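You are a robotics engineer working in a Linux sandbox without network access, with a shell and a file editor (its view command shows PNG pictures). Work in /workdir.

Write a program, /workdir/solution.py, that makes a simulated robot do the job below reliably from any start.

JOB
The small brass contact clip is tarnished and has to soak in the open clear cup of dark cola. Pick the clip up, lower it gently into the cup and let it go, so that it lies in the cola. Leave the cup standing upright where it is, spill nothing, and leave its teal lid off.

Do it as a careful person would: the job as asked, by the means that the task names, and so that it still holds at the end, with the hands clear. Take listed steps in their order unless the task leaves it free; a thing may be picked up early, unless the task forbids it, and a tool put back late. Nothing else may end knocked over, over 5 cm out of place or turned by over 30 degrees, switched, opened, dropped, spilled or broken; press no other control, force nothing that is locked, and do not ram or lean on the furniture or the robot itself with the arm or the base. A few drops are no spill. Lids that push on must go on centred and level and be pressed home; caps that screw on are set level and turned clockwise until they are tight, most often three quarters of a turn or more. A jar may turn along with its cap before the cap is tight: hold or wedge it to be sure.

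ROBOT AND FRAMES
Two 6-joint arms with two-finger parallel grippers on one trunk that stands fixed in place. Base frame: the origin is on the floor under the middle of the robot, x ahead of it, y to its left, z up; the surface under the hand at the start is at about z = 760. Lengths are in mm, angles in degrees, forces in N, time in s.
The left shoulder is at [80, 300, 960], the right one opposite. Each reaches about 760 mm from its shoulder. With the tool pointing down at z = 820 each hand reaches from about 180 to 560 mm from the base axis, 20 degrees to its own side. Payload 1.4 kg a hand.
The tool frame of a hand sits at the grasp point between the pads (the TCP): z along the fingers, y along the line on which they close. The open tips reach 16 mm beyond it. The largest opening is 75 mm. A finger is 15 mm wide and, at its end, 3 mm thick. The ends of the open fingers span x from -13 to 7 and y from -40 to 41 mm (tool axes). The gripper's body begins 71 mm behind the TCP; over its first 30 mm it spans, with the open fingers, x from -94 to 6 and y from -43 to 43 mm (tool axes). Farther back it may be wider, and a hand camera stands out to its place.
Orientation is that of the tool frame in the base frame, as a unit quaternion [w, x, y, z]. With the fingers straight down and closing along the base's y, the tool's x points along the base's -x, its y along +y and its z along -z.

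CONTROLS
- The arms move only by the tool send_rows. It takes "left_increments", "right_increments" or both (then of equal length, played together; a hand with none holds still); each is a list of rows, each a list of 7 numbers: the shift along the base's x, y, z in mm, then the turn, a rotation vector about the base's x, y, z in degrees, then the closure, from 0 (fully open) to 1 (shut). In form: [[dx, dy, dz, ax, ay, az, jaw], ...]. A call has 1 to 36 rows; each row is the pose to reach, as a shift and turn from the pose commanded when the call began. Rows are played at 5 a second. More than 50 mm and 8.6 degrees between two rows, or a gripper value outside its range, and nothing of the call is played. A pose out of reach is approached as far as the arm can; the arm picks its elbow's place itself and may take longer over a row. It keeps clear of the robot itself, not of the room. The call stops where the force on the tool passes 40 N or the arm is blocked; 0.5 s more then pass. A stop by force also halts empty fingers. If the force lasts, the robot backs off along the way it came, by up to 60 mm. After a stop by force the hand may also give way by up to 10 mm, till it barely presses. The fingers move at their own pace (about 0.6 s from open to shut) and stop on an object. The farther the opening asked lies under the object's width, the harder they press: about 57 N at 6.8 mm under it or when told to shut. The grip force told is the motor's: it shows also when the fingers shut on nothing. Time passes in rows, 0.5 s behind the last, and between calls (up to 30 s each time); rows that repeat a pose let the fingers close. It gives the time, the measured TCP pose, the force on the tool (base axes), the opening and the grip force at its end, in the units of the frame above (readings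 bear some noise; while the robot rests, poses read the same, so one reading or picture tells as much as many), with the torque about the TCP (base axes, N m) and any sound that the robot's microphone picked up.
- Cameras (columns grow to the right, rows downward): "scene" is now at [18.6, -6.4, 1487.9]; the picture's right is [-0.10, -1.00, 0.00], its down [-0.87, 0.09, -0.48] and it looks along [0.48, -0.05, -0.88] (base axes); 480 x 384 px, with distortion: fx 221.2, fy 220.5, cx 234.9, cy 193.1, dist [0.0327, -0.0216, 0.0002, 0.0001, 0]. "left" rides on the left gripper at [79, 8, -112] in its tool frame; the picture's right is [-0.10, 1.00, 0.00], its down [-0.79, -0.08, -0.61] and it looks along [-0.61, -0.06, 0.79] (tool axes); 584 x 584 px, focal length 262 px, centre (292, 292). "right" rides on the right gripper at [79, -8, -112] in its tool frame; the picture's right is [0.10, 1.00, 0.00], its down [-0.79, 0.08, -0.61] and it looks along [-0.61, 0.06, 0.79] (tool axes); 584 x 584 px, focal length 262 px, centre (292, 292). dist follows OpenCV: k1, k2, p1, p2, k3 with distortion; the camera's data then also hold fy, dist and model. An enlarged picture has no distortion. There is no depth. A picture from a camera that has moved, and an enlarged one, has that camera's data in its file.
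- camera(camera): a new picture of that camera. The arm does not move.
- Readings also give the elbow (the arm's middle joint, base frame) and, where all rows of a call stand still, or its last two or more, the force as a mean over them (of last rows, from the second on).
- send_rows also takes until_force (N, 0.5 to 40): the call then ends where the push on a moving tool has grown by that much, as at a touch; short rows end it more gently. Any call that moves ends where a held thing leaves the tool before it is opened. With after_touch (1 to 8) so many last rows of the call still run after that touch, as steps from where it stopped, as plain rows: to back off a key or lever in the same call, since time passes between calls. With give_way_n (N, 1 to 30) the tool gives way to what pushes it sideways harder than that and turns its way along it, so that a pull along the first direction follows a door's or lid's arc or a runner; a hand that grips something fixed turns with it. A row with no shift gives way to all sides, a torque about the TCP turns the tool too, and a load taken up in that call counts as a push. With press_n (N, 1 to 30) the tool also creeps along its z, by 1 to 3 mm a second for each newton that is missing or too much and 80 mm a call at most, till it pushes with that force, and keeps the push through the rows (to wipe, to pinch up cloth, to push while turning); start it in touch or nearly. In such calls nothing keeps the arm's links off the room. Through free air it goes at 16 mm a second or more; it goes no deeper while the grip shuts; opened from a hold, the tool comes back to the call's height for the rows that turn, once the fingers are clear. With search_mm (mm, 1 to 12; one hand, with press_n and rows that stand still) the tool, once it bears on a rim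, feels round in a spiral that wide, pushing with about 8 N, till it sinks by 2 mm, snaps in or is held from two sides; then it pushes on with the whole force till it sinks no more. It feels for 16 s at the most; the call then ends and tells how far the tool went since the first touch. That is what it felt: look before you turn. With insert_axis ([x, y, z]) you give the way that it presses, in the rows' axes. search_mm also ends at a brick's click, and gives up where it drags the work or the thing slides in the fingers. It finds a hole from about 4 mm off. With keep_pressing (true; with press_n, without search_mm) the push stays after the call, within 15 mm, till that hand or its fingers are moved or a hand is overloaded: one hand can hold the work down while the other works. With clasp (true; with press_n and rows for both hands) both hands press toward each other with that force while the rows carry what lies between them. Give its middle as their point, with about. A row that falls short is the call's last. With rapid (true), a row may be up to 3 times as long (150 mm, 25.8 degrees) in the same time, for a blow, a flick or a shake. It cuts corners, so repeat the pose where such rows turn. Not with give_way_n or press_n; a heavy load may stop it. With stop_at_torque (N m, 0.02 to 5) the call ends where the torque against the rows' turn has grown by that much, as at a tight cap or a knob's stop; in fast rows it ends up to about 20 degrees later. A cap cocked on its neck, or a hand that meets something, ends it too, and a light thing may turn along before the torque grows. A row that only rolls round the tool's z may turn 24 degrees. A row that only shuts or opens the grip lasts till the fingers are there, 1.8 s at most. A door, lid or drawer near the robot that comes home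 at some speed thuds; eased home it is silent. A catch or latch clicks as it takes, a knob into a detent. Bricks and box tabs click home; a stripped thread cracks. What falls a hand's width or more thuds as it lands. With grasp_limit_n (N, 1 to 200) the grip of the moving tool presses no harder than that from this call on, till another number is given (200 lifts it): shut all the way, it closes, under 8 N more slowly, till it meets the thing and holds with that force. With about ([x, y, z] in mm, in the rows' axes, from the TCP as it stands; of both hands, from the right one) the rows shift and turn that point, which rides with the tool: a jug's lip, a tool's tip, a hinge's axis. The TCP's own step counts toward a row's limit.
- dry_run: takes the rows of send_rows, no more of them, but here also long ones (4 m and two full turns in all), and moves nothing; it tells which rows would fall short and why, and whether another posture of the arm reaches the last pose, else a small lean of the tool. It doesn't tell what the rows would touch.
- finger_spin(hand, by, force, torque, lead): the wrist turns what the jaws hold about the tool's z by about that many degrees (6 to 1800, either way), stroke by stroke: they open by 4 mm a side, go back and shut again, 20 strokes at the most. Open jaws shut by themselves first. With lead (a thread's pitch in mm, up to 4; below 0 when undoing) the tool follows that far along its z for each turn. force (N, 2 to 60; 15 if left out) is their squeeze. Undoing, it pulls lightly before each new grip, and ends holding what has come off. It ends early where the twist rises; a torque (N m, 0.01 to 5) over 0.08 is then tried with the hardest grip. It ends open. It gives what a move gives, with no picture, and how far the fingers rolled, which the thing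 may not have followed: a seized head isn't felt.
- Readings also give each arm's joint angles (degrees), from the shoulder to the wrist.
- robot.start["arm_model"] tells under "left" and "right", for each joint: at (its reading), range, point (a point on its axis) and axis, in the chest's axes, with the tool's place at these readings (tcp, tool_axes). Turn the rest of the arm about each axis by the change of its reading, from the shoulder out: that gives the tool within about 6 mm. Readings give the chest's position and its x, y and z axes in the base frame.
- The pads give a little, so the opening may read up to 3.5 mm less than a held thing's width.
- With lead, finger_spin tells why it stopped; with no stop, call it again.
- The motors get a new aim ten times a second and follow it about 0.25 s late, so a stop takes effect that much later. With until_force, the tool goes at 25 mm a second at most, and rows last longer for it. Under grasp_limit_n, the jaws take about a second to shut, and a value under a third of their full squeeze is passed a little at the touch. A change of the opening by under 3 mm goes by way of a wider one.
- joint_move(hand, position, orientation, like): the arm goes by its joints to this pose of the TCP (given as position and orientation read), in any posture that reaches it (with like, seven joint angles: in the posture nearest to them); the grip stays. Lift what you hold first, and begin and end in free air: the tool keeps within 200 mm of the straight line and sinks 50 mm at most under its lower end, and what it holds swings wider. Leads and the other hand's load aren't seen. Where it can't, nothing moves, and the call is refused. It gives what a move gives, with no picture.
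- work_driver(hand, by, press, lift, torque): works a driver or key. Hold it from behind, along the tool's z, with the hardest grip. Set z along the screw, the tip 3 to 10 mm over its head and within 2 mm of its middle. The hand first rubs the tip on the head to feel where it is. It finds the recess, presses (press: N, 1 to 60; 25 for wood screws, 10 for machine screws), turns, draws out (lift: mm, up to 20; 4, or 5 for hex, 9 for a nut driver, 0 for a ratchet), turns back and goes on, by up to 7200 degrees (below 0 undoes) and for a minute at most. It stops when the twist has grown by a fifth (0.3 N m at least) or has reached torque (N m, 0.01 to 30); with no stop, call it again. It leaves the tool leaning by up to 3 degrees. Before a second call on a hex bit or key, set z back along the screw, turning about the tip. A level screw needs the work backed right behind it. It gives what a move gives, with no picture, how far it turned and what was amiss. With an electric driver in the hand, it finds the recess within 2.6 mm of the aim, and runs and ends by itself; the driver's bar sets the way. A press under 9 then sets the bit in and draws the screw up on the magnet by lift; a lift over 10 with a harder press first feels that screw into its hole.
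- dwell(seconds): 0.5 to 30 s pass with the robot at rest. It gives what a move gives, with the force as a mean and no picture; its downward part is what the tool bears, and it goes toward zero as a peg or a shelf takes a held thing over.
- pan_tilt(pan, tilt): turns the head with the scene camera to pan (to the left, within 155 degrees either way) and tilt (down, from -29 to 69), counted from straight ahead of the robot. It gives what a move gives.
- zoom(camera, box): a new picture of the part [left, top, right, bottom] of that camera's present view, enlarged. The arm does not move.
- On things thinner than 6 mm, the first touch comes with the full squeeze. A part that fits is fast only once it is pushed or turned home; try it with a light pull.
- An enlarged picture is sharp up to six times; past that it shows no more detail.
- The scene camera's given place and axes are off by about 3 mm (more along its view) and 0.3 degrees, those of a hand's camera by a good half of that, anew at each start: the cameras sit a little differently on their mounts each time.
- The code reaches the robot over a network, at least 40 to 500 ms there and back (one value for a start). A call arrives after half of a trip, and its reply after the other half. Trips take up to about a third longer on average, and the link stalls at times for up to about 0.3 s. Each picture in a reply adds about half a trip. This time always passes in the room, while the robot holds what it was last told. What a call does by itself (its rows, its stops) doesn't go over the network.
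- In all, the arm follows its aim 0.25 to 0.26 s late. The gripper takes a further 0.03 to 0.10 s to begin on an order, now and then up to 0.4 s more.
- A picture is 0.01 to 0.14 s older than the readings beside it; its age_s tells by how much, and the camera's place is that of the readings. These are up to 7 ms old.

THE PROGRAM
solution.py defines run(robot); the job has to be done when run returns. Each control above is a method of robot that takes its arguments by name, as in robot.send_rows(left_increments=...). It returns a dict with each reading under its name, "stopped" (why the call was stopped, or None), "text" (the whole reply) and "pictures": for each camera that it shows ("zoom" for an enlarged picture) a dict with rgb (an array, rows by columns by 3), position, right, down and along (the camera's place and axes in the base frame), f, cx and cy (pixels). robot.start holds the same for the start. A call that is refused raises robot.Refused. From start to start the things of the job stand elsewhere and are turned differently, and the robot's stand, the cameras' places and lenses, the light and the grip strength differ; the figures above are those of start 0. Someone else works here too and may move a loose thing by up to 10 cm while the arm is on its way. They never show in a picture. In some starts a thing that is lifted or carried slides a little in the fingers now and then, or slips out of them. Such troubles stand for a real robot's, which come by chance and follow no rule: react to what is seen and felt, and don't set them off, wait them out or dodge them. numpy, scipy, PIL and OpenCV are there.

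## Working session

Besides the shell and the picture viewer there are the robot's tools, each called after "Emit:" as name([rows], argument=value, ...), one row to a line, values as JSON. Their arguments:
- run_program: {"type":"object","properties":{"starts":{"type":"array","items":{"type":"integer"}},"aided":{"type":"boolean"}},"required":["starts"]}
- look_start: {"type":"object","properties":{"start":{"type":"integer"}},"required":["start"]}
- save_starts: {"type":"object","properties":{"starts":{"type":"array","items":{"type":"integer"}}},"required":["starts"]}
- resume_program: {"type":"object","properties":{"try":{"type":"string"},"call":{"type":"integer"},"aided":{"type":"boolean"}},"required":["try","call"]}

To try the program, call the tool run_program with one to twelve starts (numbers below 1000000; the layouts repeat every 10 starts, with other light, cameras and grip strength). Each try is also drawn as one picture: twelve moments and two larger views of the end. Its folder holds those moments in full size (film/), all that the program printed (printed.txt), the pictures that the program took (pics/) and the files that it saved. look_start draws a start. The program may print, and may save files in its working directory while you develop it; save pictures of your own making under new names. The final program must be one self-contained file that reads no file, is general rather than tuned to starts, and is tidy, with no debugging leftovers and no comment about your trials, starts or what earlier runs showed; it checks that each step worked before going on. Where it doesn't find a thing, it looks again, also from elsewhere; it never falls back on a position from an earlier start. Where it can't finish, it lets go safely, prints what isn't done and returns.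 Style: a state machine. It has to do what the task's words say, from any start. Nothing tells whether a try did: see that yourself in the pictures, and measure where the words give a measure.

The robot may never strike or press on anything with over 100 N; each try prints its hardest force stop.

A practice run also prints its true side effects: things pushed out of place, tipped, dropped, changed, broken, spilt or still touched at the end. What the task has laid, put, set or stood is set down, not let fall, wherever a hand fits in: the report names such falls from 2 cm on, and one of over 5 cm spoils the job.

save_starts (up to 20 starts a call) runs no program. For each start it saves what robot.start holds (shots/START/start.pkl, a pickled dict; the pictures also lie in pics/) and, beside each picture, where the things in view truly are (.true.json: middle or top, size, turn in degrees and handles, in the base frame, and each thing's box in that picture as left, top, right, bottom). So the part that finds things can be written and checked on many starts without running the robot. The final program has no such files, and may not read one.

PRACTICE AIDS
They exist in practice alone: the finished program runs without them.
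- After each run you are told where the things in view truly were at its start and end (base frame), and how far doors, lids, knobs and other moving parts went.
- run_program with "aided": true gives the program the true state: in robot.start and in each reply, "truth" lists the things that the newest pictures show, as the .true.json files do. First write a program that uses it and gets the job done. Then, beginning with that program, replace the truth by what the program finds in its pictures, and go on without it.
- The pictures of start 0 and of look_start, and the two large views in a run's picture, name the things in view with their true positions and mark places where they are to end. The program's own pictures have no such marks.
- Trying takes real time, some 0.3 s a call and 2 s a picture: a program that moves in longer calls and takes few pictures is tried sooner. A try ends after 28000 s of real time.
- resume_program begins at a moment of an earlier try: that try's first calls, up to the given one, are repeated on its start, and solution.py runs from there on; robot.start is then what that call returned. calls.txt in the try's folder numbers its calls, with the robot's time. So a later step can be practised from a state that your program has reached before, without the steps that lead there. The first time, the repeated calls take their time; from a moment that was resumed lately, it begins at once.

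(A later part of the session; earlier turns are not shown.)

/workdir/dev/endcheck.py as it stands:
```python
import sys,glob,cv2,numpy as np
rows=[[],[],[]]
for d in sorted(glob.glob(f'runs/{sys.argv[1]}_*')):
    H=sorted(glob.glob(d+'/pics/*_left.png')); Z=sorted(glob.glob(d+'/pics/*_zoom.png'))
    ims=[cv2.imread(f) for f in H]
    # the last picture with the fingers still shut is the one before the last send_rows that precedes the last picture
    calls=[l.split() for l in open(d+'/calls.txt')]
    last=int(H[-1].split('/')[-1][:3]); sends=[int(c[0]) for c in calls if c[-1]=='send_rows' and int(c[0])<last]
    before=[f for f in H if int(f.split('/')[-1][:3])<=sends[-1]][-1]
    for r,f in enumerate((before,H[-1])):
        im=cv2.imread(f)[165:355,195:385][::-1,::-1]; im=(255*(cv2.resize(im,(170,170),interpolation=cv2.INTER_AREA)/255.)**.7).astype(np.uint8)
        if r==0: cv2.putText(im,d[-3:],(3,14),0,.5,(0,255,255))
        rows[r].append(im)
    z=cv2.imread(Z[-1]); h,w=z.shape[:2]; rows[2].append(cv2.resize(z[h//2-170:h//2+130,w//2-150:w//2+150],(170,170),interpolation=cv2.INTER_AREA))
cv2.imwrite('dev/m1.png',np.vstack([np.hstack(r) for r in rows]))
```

Emit:
run_program(starts=[600,601,602,603,604,605,606,607,608,609,614,617])

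```text
start 600: the program ran to its end; ended at 56 s after 43 calls; force stops 0; side effects: none; picture: runs/033_start600/film.png
truly, at the start (base frame, mm): brass contact clip middle [599.0, 216.0, 765.0], turned 88.0 degrees; drinking cup middle [398.0, 121.0, 804.0], turned -64.0 degrees; triple socket middle [595.0, -177.0, 808.0], turned -17.0 degrees; socket lead middle [672.0, -286.0, 811.0]; cup lid middle [262.0, -78.0, 767.0], turned -45.0 degrees; socket lead middle [689.0, -255.0, 814.0]; switch module middle [705.0, -336.0, 811.0], turned -14.0 degrees; switch plate middle [730.0, -343.0, 803.0], turned -14.0 degrees; socket module middle [728.0, -198.0, 805.0], turned -40.0 degrees; twin socket module middle [743.0, -346.0, 812.0], turned -14.0 degrees; insulating tape roll middle [722.0, 77.0, 821.0], turned -5.0 degrees; wire offcut middle [782.0, -250.0, 798.0]; insulating tape roll middle [722.0, 77.0, 804.0], turned -45.0 degrees; lap table middle [778.0, -141.0, 778.0], turned -45.0 degrees; nipper pliers middle [828.0, -249.0, 809.0], turned -33.0 degrees; silver-side wire tail middle [769.0, -70.0, 823.0]
truly, at the end (base frame, mm): drinking cup middle [398.0, 121.0, 804.0], turned -64.0 degrees; triple socket middle [595.0, -177.0, 808.0], turned -17.0 degrees; socket lead middle [672.0, -286.0, 811.0]; cup lid middle [262.0, -78.0, 767.0], turned -45.0 degrees; socket lead middle [689.0, -255.0, 814.0]; switch module middle [705.0, -336.0, 811.0], turned -14.0 degrees; jumper wire middle [717.0, -366.0, 824.0]; jumper wire middle [729.0, -350.0, 825.0]; switch plate middle [730.0, -343.0, 803.0], turned -14.0 degrees; socket module middle [728.0, -198.0, 805.0], turned -40.0 degrees; twin socket module middle [743.0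, -346.0, 812.0], turned -14.0 degrees; wire offcut middle [782.0, -250.0, 798.0]; insulating tape roll middle [722.0, 77.0, 821.0], turned -5.0 degrees; insulating tape roll middle [722.0, 77.0, 804.0], turned -45.0 degrees; lap table middle [778.0, -141.0, 778.0], turned -45.0 degrees; nipper pliers middle [828.0, -249.0, 809.0], turned -33.0 degrees
Done: the clip was let go in the cola and the cup stands where it stood.

start 601: the program ran to its end; ended at 66 s after 43 calls; force stops 0; side effects: none; picture: runs/033_start601/film.png
truly, at the start (base frame, mm): drinking cup middle [357.0, 37.0, 804.0], turned -94.0 degrees; triple socket middle [595.0, -177.0, 808.0], turned -17.0 degrees; cup lid middle [262.0, -78.0, 767.0], turned -45.0 degrees; socket lead middle [672.0, -286.0, 811.0]; socket lead middle [689.0, -255.0, 814.0]; switch module middle [705.0, -336.0, 811.0], turned -14.0 degrees; switch plate middle [730.0, -343.0, 803.0], turned -14.0 degrees; socket module middle [728.0, -198.0, 805.0], turned -40.0 degrees; twin socket module middle [743.0, -346.0, 812.0], turned -14.0 degrees; wire offcut middle [782.0, -250.0, 798.0]; insulating tape roll middle [722.0, 77.0, 821.0], turned -5.0 degrees; insulating tape roll middle [722.0, 77.0, 804.0], turned -45.0 degrees; lap table middle [778.0, -141.0, 778.0], turned -45.0 degrees; nipper pliers middle [828.0, -249.0, 809.0], turned -33.0 degrees; silver-side wire tail middle [769.0, -70.0, 823.0]
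truly, at the end (base frame, mm): drinking cup middle [357.0, 37.0, 804.0], turned -94.0 degrees; triple socket middle [595.0, -177.0, 808.0], turned -17.0 degrees; cup lid middle [262.0, -78.0, 767.0], turned -45.0 degrees; socket lead middle [672.0, -286.0, 811.0]; socket lead middle [689.0, -255.0, 814.0]; switch module middle [705.0, -336.0, 811.0], turned -14.0 degrees; switch plate middle [730.0, -343.0, 803.0], turned -14.0 degrees; socket module middle [728.0, -198.0, 805.0], turned -40.0 degrees; twin socket module middle [743.0, -346.0, 812.0], turned -14.0 degrees; wire offcut middle [782.0, -250.0, 798.0]; insulating tape roll middle [722.0, 77.0, 821.0], turned -5.0 degrees; insulating tape roll middle [722.0, 77.0, 804.0], turned -45.0 degrees; lap table middle [778.0, -141.0, 778.0], turned -45.0 degrees; nipper pliers middle [828.0, -249.0, 809.0], turned -33.0 degrees
truly, parts that move: folding leg turns from 0 (shut) to 100 (open) degrees: 0 at the start, 0 to 0 on the way, 0 at the end
Done: the clip was let go in the cola and the cup stands where it stood.

start 602: the program ran to its end; ended at 59 s after 46 calls; force stops 0; side effects: none; picture: runs/033_start602/film.png
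truly, at the start (base frame, mm): brass contact clip middle [453.0, 190.0, 765.0], turned 102.0 degrees; drinking cup middle [386.0, 98.0, 804.0], turned -164.0 degrees; triple socket middle [630.0, -142.0, 808.0], turned -17.0 degrees; cup lid middle [297.0, -42.0, 767.0], turned -45.0 degrees; socket lead middle [707.0, -251.0, 811.0]; socket lead middle [725.0, -220.0, 814.0]; switch module middle [740.0, -301.0, 811.0], turned -14.0 degrees; long screw middle [747.0, -186.0, 798.0], turned -51.0 degrees; switch plate middle [765.0, -307.0, 803.0], turned -14.0 degrees; twin socket module middle [778.0, -311.0, 812.0], turned -14.0 degrees; socket module middle [763.0, -163.0, 805.0], turned -40.0 degrees; insulating tape roll middle [757.0, 112.0, 821.0], turned -5.0 degrees; insulating tape roll middle [757.0, 112.0, 804.0], turned -45.0 degrees; wire offcut middle [817.0, -215.0, 798.0]
truly, at the end (base frame, mm): drinking cup middle [386.0, 98.0, 804.0], turned -164.0 degrees; triple socket middle [630.0, -142.0, 808.0], turned -17.0 degrees; cup lid middle [297.0, -42.0, 767.0], turned -45.0 degrees; socket lead middle [707.0, -251.0, 811.0]; socket lead middle [725.0, -220.0, 814.0]; switch module middle [740.0, -301.0, 811.0], turned -14.0 degrees; switch plate middle [765.0, -307.0, 803.0], turned -14.0 degrees; twin socket module middle [778.0, -311.0, 812.0], turned -14.0 degrees; socket module middle [763.0, -163.0, 805.0], turned -40.0 degrees; insulating tape roll middle [757.0, 112.0, 821.0], turned -5.0 degrees; insulating tape roll middle [757.0, 112.0, 804.0], turned -45.0 degrees; wire offcut middle [817.0, -215.0, 798.0]; wire scrap middle [789.0, -477.0, 762.0]
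Done: the clip was let go in the cola and the cup stands where it stood.

start 603: the program ran to its end; ended at 61 s after 41 calls; force stops 0; side effects: none; picture: runs/033_start603/film.png
truly, at the start (base frame, mm): brass contact clip middle [488.0, 219.0, 765.0], turned 109.0 degrees; drinking cup middle [421.0, 69.0, 804.0], turned -156.0 degrees; triple socket middle [595.0, -177.0, 808.0], turned -17.0 degrees; socket lead middle [672.0, -286.0, 811.0]; cup lid middle [262.0, -78.0, 767.0], turned -45.0 degrees; socket lead middle [689.0, -255.0, 814.0]; switch module middle [705.0, -336.0, 811.0], turned -14.0 degrees; long screw middle [712.0, -221.0, 798.0], turned -51.0 degrees; switch plate middle [730.0, -343.0, 803.0], turned -14.0 degrees; socket module middle [728.0, -198.0, 805.0], turned -40.0 degrees; twin socket module middle [743.0, -346.0, 812.0], turned -14.0 degrees; wire offcut middle [782.0, -250.0, 798.0]; insulating tape roll middle [722.0, 77.0, 821.0], turned -5.0 degrees; insulating tape roll middle [722.0, 77.0, 804.0], turned -45.0 degrees; lap table middle [778.0, -141.0, 778.0], turned -45.0 degrees; nipper pliers middle [828.0, -249.0, 809.0], turned -33.0 degrees
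truly, at the end (base frame, mm): drinking cup middle [421.0, 69.0, 804.0], turned -156.0 degrees; triple socket middle [595.0, -177.0, 808.0], turned -17.0 degrees; socket lead middle [672.0, -286.0, 811.0]; cup lid middle [262.0, -78.0, 767.0], turned -45.0 degrees; socket lead middle [689.0, -255.0, 814.0]; switch module middle [705.0, -336.0, 811.0], turned -14.0 degrees; jumper wire middle [717.0, -366.0, 824.0]; switch plate middle [730.0, -343.0, 803.0], turned -14.0 degrees; socket module middle [728.0, -198.0, 805.0], turned -40.0 degrees; twin socket module middle [743.0, -346.0, 812.0], turned -14.0 degrees; wire offcut middle [782.0, -250.0, 798.0]; insulating tape roll middle [722.0, 77.0, 821.0], turned -5.0 degrees; insulating tape roll middle [722.0, 77.0, 804.0], turned -45.0 degrees; lap table middle [778.0, -141.0, 778.0], turned -45.0 degrees; nipper pliers middle [828.0, -249.0, 809.0], turned -33.0 degrees; wire scrap middle [754.0, -513.0, 762.0]
Done: the clip was let go in the cola and the cup stands where it stood.

start 604: the program ran to its end; ended at 53 s after 41 calls; force stops 0; side effects: none; picture: runs/033_start604/film.png
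truly, at the start (base frame, mm): brass contact clip middle [660.0, 284.0, 765.0], turned -74.0 degrees; drinking cup middle [450.0, 174.0, 804.0], turned -2.0 degrees; cup lid middle [332.0, -7.0, 767.0], turned -45.0 degrees; triple socket middle [665.0, -106.0, 808.0], turned -17.0 degrees; socket lead middle [743.0, -215.0, 811.0]; switch module middle [776.0, -266.0, 811.0], turned -14.0 degrees; socket lead middle [760.0, -184.0, 814.0]; jumper wire middle [788.0, -295.0, 824.0]; jumper wire middle [799.0, -280.0, 825.0]; switch plate middle [800.0, -272.0, 803.0], turned -14.0 degrees; long screw middle [782.0, -151.0, 798.0], turned -51.0 degrees; twin socket module middle [813.0, -275.0, 812.0], turned -14.0 degrees; insulating tape roll middle [793.0, 147.0, 821.0], turned -5.0 degrees; insulating tape roll middle [792.0, 148.0, 804.0], turned -45.0 degrees; socket module middle [798.0, -127.0, 805.0], turned -40.0 degrees
truly, at the end (base frame, mm): drinking cup middle [450.0, 174.0, 804.0], turned -2.0 degrees; cup lid middle [332.0, -7.0, 767.0], turned -45.0 degrees; triple socket middle [665.0, -106.0, 808.0], turned -17.0 degrees; socket lead middle [743.0, -215.0, 811.0]; switch module middle [776.0, -266.0, 811.0], turned -14.0 degrees; socket lead middle [760.0, -184.0, 814.0]; jumper wire middle [788.0, -295.0, 824.0]; jumper wire middle [799.0, -280.0, 825.0]; switch plate middle [800.0, -272.0, 803.0], turned -14.0 degrees; twin socket module middle [813.0, -275.0, 812.0], turned -14.0 degrees; insulating tape roll middle [793.0, 147.0, 821.0], turned -5.0 degrees; insulating tape roll middle [792.0, 148.0, 804.0], turned -45.0 degrees; socket module middle [798.0, -127.0, 805.0], turned -40.0 degrees
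Done: the clip was let go in the cola and the cup stands where it stood.

start 605: the program ran to its end; ended at 54 s after 45 calls; force stops 0; side effects: none; picture: runs/033_start605/film.png
truly, at the start (base frame, mm): brass contact clip middle [606.0, 270.0, 765.0], turned -53.0 degrees; drinking cup middle [418.0, 142.0, 804.0], turned -103.0 degrees; triple socket middle [595.0, -177.0, 808.0], turned -17.0 degrees; cup lid middle [262.0, -78.0, 767.0], turned -45.0 degrees; socket lead middle [672.0, -286.0, 811.0]; socket lead middle [689.0, -255.0, 814.0]; switch module middle [705.0, -336.0, 811.0], turned -14.0 degrees; switch plate middle [730.0, -343.0, 803.0], turned -14.0 degrees; twin socket module middle [743.0, -346.0, 812.0], turned -14.0 degrees; socket module middle [728.0, -198.0, 805.0], turned -40.0 degrees; insulating tape roll middle [722.0, 77.0, 821.0], turned -5.0 degrees; wire offcut middle [782.0, -250.0, 798.0]; insulating tape roll middle [722.0, 77.0, 804.0], turned -45.0 degrees; lap table middle [778.0, -141.0, 778.0], turned -45.0 degrees; nipper pliers middle [828.0, -249.0, 809.0], turned -33.0 degrees; silver-side wire tail middle [769.0, -70.0, 823.0]
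truly, at the end (base frame, mm): drinking cup middle [418.0, 142.0, 804.0], turned -103.0 degrees; triple socket middle [595.0, -177.0, 808.0], turned -17.0 degrees; cup lid middle [262.0, -78.0, 767.0], turned -45.0 degrees; socket lead middle [672.0, -286.0, 811.0]; socket lead middle [689.0, -255.0, 814.0]; switch module middle [705.0, -336.0, 811.0], turned -14.0 degrees; jumper wire middle [717.0, -366.0, 824.0]; jumper wire middle [729.0, -350.0, 825.0]; switch plate middle [730.0, -343.0, 803.0], turned -14.0 degrees; twin socket module middle [743.0, -346.0, 812.0], turned -14.0 degrees; socket module middle [728.0, -198.0, 805.0], turned -40.0 degrees; insulating tape roll middle [722.0, 77.0, 821.0], turned -5.0 degrees; insulating tape roll middle [722.0, 77.0, 804.0], turned -45.0 degrees; wire offcut middle [782.0, -250.0, 798.0]; lap table middle [778.0, -141.0, 778.0], turned -45.0 degrees; nipper pliers middle [828.0, -249.0, 809.0], turned -33.0 degrees
Done: the clip was let go in the cola and the cup stands where it stood.

start 606: the program ran to its end; ended at 51 s after 41 calls; force stops 0; side effects: none; picture: runs/033_start606/film.png
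truly, at the start (base frame, mm): brass contact clip middle [601.0, 178.0, 765.0], turned 18.0 degrees; drinking cup middle [495.0, -4.0, 804.0], turned -64.0 degrees; cup lid middle [403.0, -78.0, 767.0], turned -45.0 degrees; triple socket middle [736.0, -177.0, 808.0], turned -17.0 degrees; socket lead middle [813.0, -286.0, 811.0]; socket lead middle [831.0, -255.0, 814.0]
truly, at the end (base frame, mm): drinking cup middle [495.0, -4.0, 804.0], turned -64.0 degrees; cup lid middle [403.0, -78.0, 767.0], turned -45.0 degrees; triple socket middle [736.0, -177.0, 808.0], turned -17.0 degrees; socket lead middle [813.0, -286.0, 811.0]; socket lead middle [831.0, -255.0, 814.0]
Done: the clip was let go in the cola and the cup stands where it stood.

start 607: the program ran to its end; ended at 61 s after 43 calls; force stops 0; side effects: none; picture: runs/033_start607/film.png
truly, at the start (base frame, mm): drinking cup middle [359.0, 62.0, 804.0], turned 24.0 degrees; triple socket middle [595.0, -177.0, 808.0], turned -17.0 degrees; socket lead middle [672.0, -286.0, 811.0]; cup lid middle [262.0, -78.0, 767.0], turned -45.0 degrees; socket lead middle [689.0, -255.0, 814.0]; switch module middle [705.0, -336.0, 811.0], turned -14.0 degrees; jumper wire middle [717.0, -366.0, 824.0]; switch plate middle [730.0, -343.0, 803.0], turned -14.0 degrees; socket module middle [728.0, -198.0, 805.0], turned -40.0 degrees; twin socket module middle [743.0, -346.0, 812.0], turned -14.0 degrees; wire offcut middle [782.0, -250.0, 798.0]; insulating tape roll middle [722.0, 77.0, 821.0], turned -5.0 degrees; insulating tape roll middle [722.0, 77.0, 804.0], turned -45.0 degrees; lap table middle [778.0, -141.0, 778.0], turned -45.0 degrees; nipper pliers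 middle [828.0, -249.0, 809.0], turned -33.0 degrees; silver-side wire tail middle [769.0, -70.0, 823.0]
truly, at the end (base frame, mm): drinking cup middle [359.0, 62.0, 804.0], turned 24.0 degrees; triple socket middle [595.0, -177.0, 808.0], turned -17.0 degrees; socket lead middle [672.0, -286.0, 811.0]; cup lid middle [262.0, -78.0, 767.0], turned -45.0 degrees; socket lead middle [689.0, -255.0, 814.0]; switch module middle [705.0, -336.0, 811.0], turned -14.0 degrees; switch plate middle [730.0, -343.0, 803.0], turned -14.0 degrees; socket module middle [728.0, -198.0, 805.0], turned -40.0 degrees; twin socket module middle [743.0, -346.0, 812.0], turned -14.0 degrees; wire offcut middle [782.0, -250.0, 798.0]; insulating tape roll middle [722.0, 77.0, 821.0], turned -5.0 degrees; insulating tape roll middle [722.0, 77.0, 804.0], turned -45.0 degrees; lap table middle [778.0, -141.0, 778.0], turned -45.0 degrees; nipper pliers middle [828.0, -249.0, 809.0], turned -33.0 degrees; wire scrap middle [754.0, -513.0, 762.0]
Done: the clip was let go in the cola and the cup stands where it stood.

start 608: the program ran to its end; ended at 59 s after 45 calls; force stops 0; side effects: none; picture: runs/033_start608/film.png
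truly, at the start (base frame, mm): drinking cup middle [542.0, 74.0, 804.0], turned 58.0 degrees; cup lid middle [403.0, -78.0, 767.0], turned -45.0 degrees; triple socket middle [736.0, -177.0, 808.0], turned -17.0 degrees; socket lead middle [813.0, -286.0, 811.0]; socket lead middle [831.0, -255.0, 814.0]
truly, at the end (base frame, mm): drinking cup middle [542.0, 74.0, 804.0], turned 58.0 degrees; cup lid middle [403.0, -78.0, 767.0], turned -45.0 degrees; triple socket middle [736.0, -177.0, 808.0], turned -17.0 degrees; socket lead middle [813.0, -286.0, 811.0]; socket lead middle [831.0, -255.0, 814.0]
truly, parts that move: folding leg turns from 0 (shut) to 100 (open) degrees: 0 at the start, 0 to 0 on the way, 0 at the end
Done: the clip was let go in the cola and the cup stands where it stood.

start 609: the program ran to its end; ended at 48 s after 41 calls; force stops 0; side effects: none; picture: runs/033_start609/film.png
truly, at the start (base frame, mm): drinking cup middle [407.0, 64.0, 804.0], turned -66.0 degrees; triple socket middle [595.0, -177.0, 808.0], turned -17.0 degrees; socket lead middle [672.0, -286.0, 811.0]; cup lid middle [262.0, -78.0, 767.0], turned -45.0 degrees; socket lead middle [689.0, -255.0, 814.0]; switch module middle [705.0, -336.0, 811.0], turned -14.0 degrees; long screw middle [712.0, -221.0, 798.0], turned -51.0 degrees; switch plate middle [730.0, -343.0, 803.0], turned -14.0 degrees; socket module middle [728.0, -198.0, 805.0], turned -40.0 degrees; twin socket module middle [743.0, -346.0, 812.0], turned -14.0 degrees; wire offcut middle [782.0, -250.0, 798.0]; insulating tape roll middle [722.0, 77.0, 821.0], turned -5.0 degrees; insulating tape roll middle [722.0, 77.0, 804.0], turned -45.0 degrees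; lap table middle [778.0, -141.0, 778.0], turned -45.0 degrees; nipper pliers middle [828.0, -249.0, 809.0], turned -33.0 degrees; silver-side wire tail middle [769.0, -70.0, 823.0]
truly, at the end (base frame, mm): drinking cup middle [407.0, 64.0, 804.0], turned -66.0 degrees; triple socket middle [595.0, -177.0, 808.0], turned -17.0 degrees; socket lead middle [672.0, -286.0, 811.0]; cup lid middle [262.0, -78.0, 767.0], turned -45.0 degrees; socket lead middle [689.0, -255.0, 814.0]; switch module middle [705.0, -336.0, 811.0], turned -14.0 degrees; switch plate middle [730.0, -343.0, 803.0], turned -14.0 degrees; socket module middle [728.0, -198.0, 805.0], turned -40.0 degrees; twin socket module middle [743.0, -346.0, 812.0], turned -14.0 degrees; wire offcut middle [782.0, -250.0, 798.0]; insulating tape roll middle [722.0, 77.0, 821.0], turned -5.0 degrees; insulating tape roll middle [722.0, 77.0, 804.0], turned -45.0 degrees; lap table middle [778.0, -141.0, 778.0], turned -45.0 degrees; nipper pliers middle [828.0, -249.0, 809.0], turned -33.0 degrees; wire scrap middle [754.0, -513.0, 762.0]; silver-side wire tail middle [769.0, -70.0, 823.0]
truly, parts that move: folding leg turns from 0 (shut) to 100 (open) degrees: 0 at the start, 0 to 0 on the way, 0 at the end
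Done: the clip was let go in the cola and the cup stands where it stood.

start 614: the program ran to its end; ended at 42 s after 41 calls; force stops 0; side effects: none; picture: runs/033_start614/film.png
truly, at the start (base frame, mm): brass contact clip middle [660.0, 284.0, 765.0], turned -74.0 degrees; drinking cup middle [450.0, 174.0, 804.0], turned -2.0 degrees; cup lid middle [332.0, -7.0, 767.0], turned -45.0 degrees; triple socket middle [665.0, -106.0, 808.0], turned -17.0 degrees; socket lead middle [743.0, -215.0, 811.0]; switch module middle [776.0, -266.0, 811.0], turned -14.0 degrees; socket lead middle [760.0, -184.0, 814.0]; jumper wire middle [788.0, -295.0, 824.0]; jumper wire middle [799.0, -280.0, 825.0]; switch plate middle [800.0, -272.0, 803.0], turned -14.0 degrees; long screw middle [782.0, -151.0, 798.0], turned -51.0 degrees; twin socket module middle [813.0, -275.0, 812.0], turned -14.0 degrees; insulating tape roll middle [793.0, 147.0, 821.0], turned -5.0 degrees; insulating tape roll middle [792.0, 148.0, 804.0], turned -45.0 degrees; socket module middle [798.0, -127.0, 805.0], turned -40.0 degrees
truly, at the end (base frame, mm): drinking cup middle [450.0, 174.0, 804.0], turned -2.0 degrees; cup lid middle [332.0, -7.0, 767.0], turned -45.0 degrees; triple socket middle [665.0, -106.0, 808.0], turned -17.0 degrees; socket lead middle [743.0, -215.0, 811.0]; switch module middle [776.0, -266.0, 811.0], turned -14.0 degrees; socket lead middle [760.0, -184.0, 814.0]; jumper wire middle [788.0, -295.0, 824.0]; jumper wire middle [799.0, -280.0, 825.0]; switch plate middle [800.0, -272.0, 803.0], turned -14.0 degrees; twin socket module middle [813.0, -275.0, 812.0], turned -14.0 degrees; insulating tape roll middle [793.0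, 147.0, 821.0], turned -5.0 degrees; insulating tape roll middle [792.0, 148.0, 804.0], turned -45.0 degrees; socket module middle [798.0, -127.0, 805.0], turned -40.0 degrees
Done: the clip was let go in the cola and the cup stands where it stood.

start 617: the program ran to its end; ended at 64 s after 41 calls; force stops 0; side effects: none; picture: runs/033_start617/film.png
truly, at the start (base frame, mm): drinking cup middle [359.0, 62.0, 804.0], turned 24.0 degrees; triple socket middle [595.0, -177.0, 808.0], turned -17.0 degrees; cup lid middle [262.0, -78.0, 767.0], turned -45.0 degrees; socket lead middle [672.0, -286.0, 811.0]; socket lead middle [689.0, -255.0, 814.0]; switch module middle [705.0, -336.0, 811.0], turned -14.0 degrees; switch plate middle [730.0, -343.0, 803.0], turned -14.0 degrees; socket module middle [728.0, -198.0, 805.0], turned -40.0 degrees; twin socket module middle [743.0, -346.0, 812.0], turned -14.0 degrees; wire offcut middle [782.0, -250.0, 798.0]; insulating tape roll middle [722.0, 77.0, 821.0], turned -5.0 degrees; insulating tape roll middle [722.0, 77.0, 804.0], turned -45.0 degrees; lap table middle [778.0, -141.0, 778.0], turned -45.0 degrees; nipper pliers middle [828.0, -249.0, 809.0], turned -33.0 degrees; silver-side wire tail middle [769.0, -70.0, 823.0]
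truly, at the end (base frame, mm): drinking cup middle [359.0, 62.0, 804.0], turned 24.0 degrees; triple socket middle [595.0, -177.0, 808.0], turned -17.0 degrees; cup lid middle [262.0, -78.0, 767.0], turned -45.0 degrees; socket lead middle [672.0, -286.0, 811.0]; socket lead middle [689.0, -255.0, 814.0]; switch module middle [705.0, -336.0, 811.0], turned -14.0 degrees; switch plate middle [730.0, -343.0, 803.0], turned -14.0 degrees; socket module middle [728.0, -198.0, 805.0], turned -40.0 degrees; twin socket module middle [743.0, -346.0, 812.0], turned -14.0 degrees; insulating tape roll middle [722.0, 77.0, 821.0], turned -5.0 degrees; wire offcut middle [782.0, -250.0, 798.0]; insulating tape roll middle [722.0, 77.0, 804.0], turned -45.0 degrees; lap table middle [778.0, -141.0, 778.0], turned -45.0 degrees; nipper pliers middle [828.0, -249.0, 809.0], turned -33.0 degrees; wire scrap middle [754.0, -513.0, 762.0]
Done: the clip was let go in the cola and the cup stands where it stood.
```

```bash
cd /workdir; python3 dev/endcheck.py 033; md5sum solution.py
```

```text
4207053be04d51bc06e42559bf761fe1  solution.py
```

View /workdir/dev/m1.png

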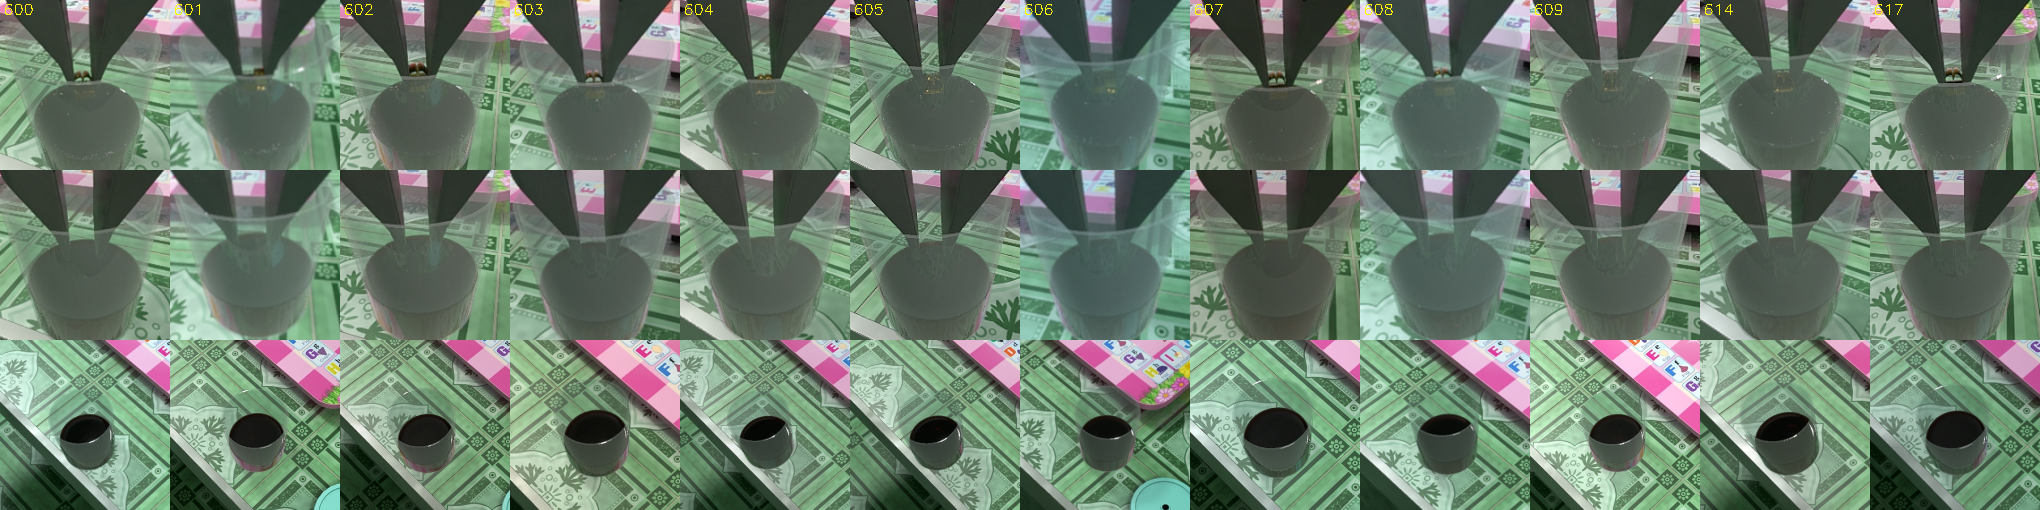

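```bash
cd /workdir && md5sum solution.py dev/final_v3.py && wc -l solution.py && python3 -c "import ast;ast.parse(open('solution.py').read());print('syntax ok')" && grep -nE "open\(|truth|pickle|imwrite|imread|np\.load|np\.save" solution.py | head
```

```text
4207053be04d51bc06e42559bf761fe1  solution.py
4207053be04d51bc06e42559bf761fe1  dev/final_v3.py
1229 solution.py
syntax ok
```

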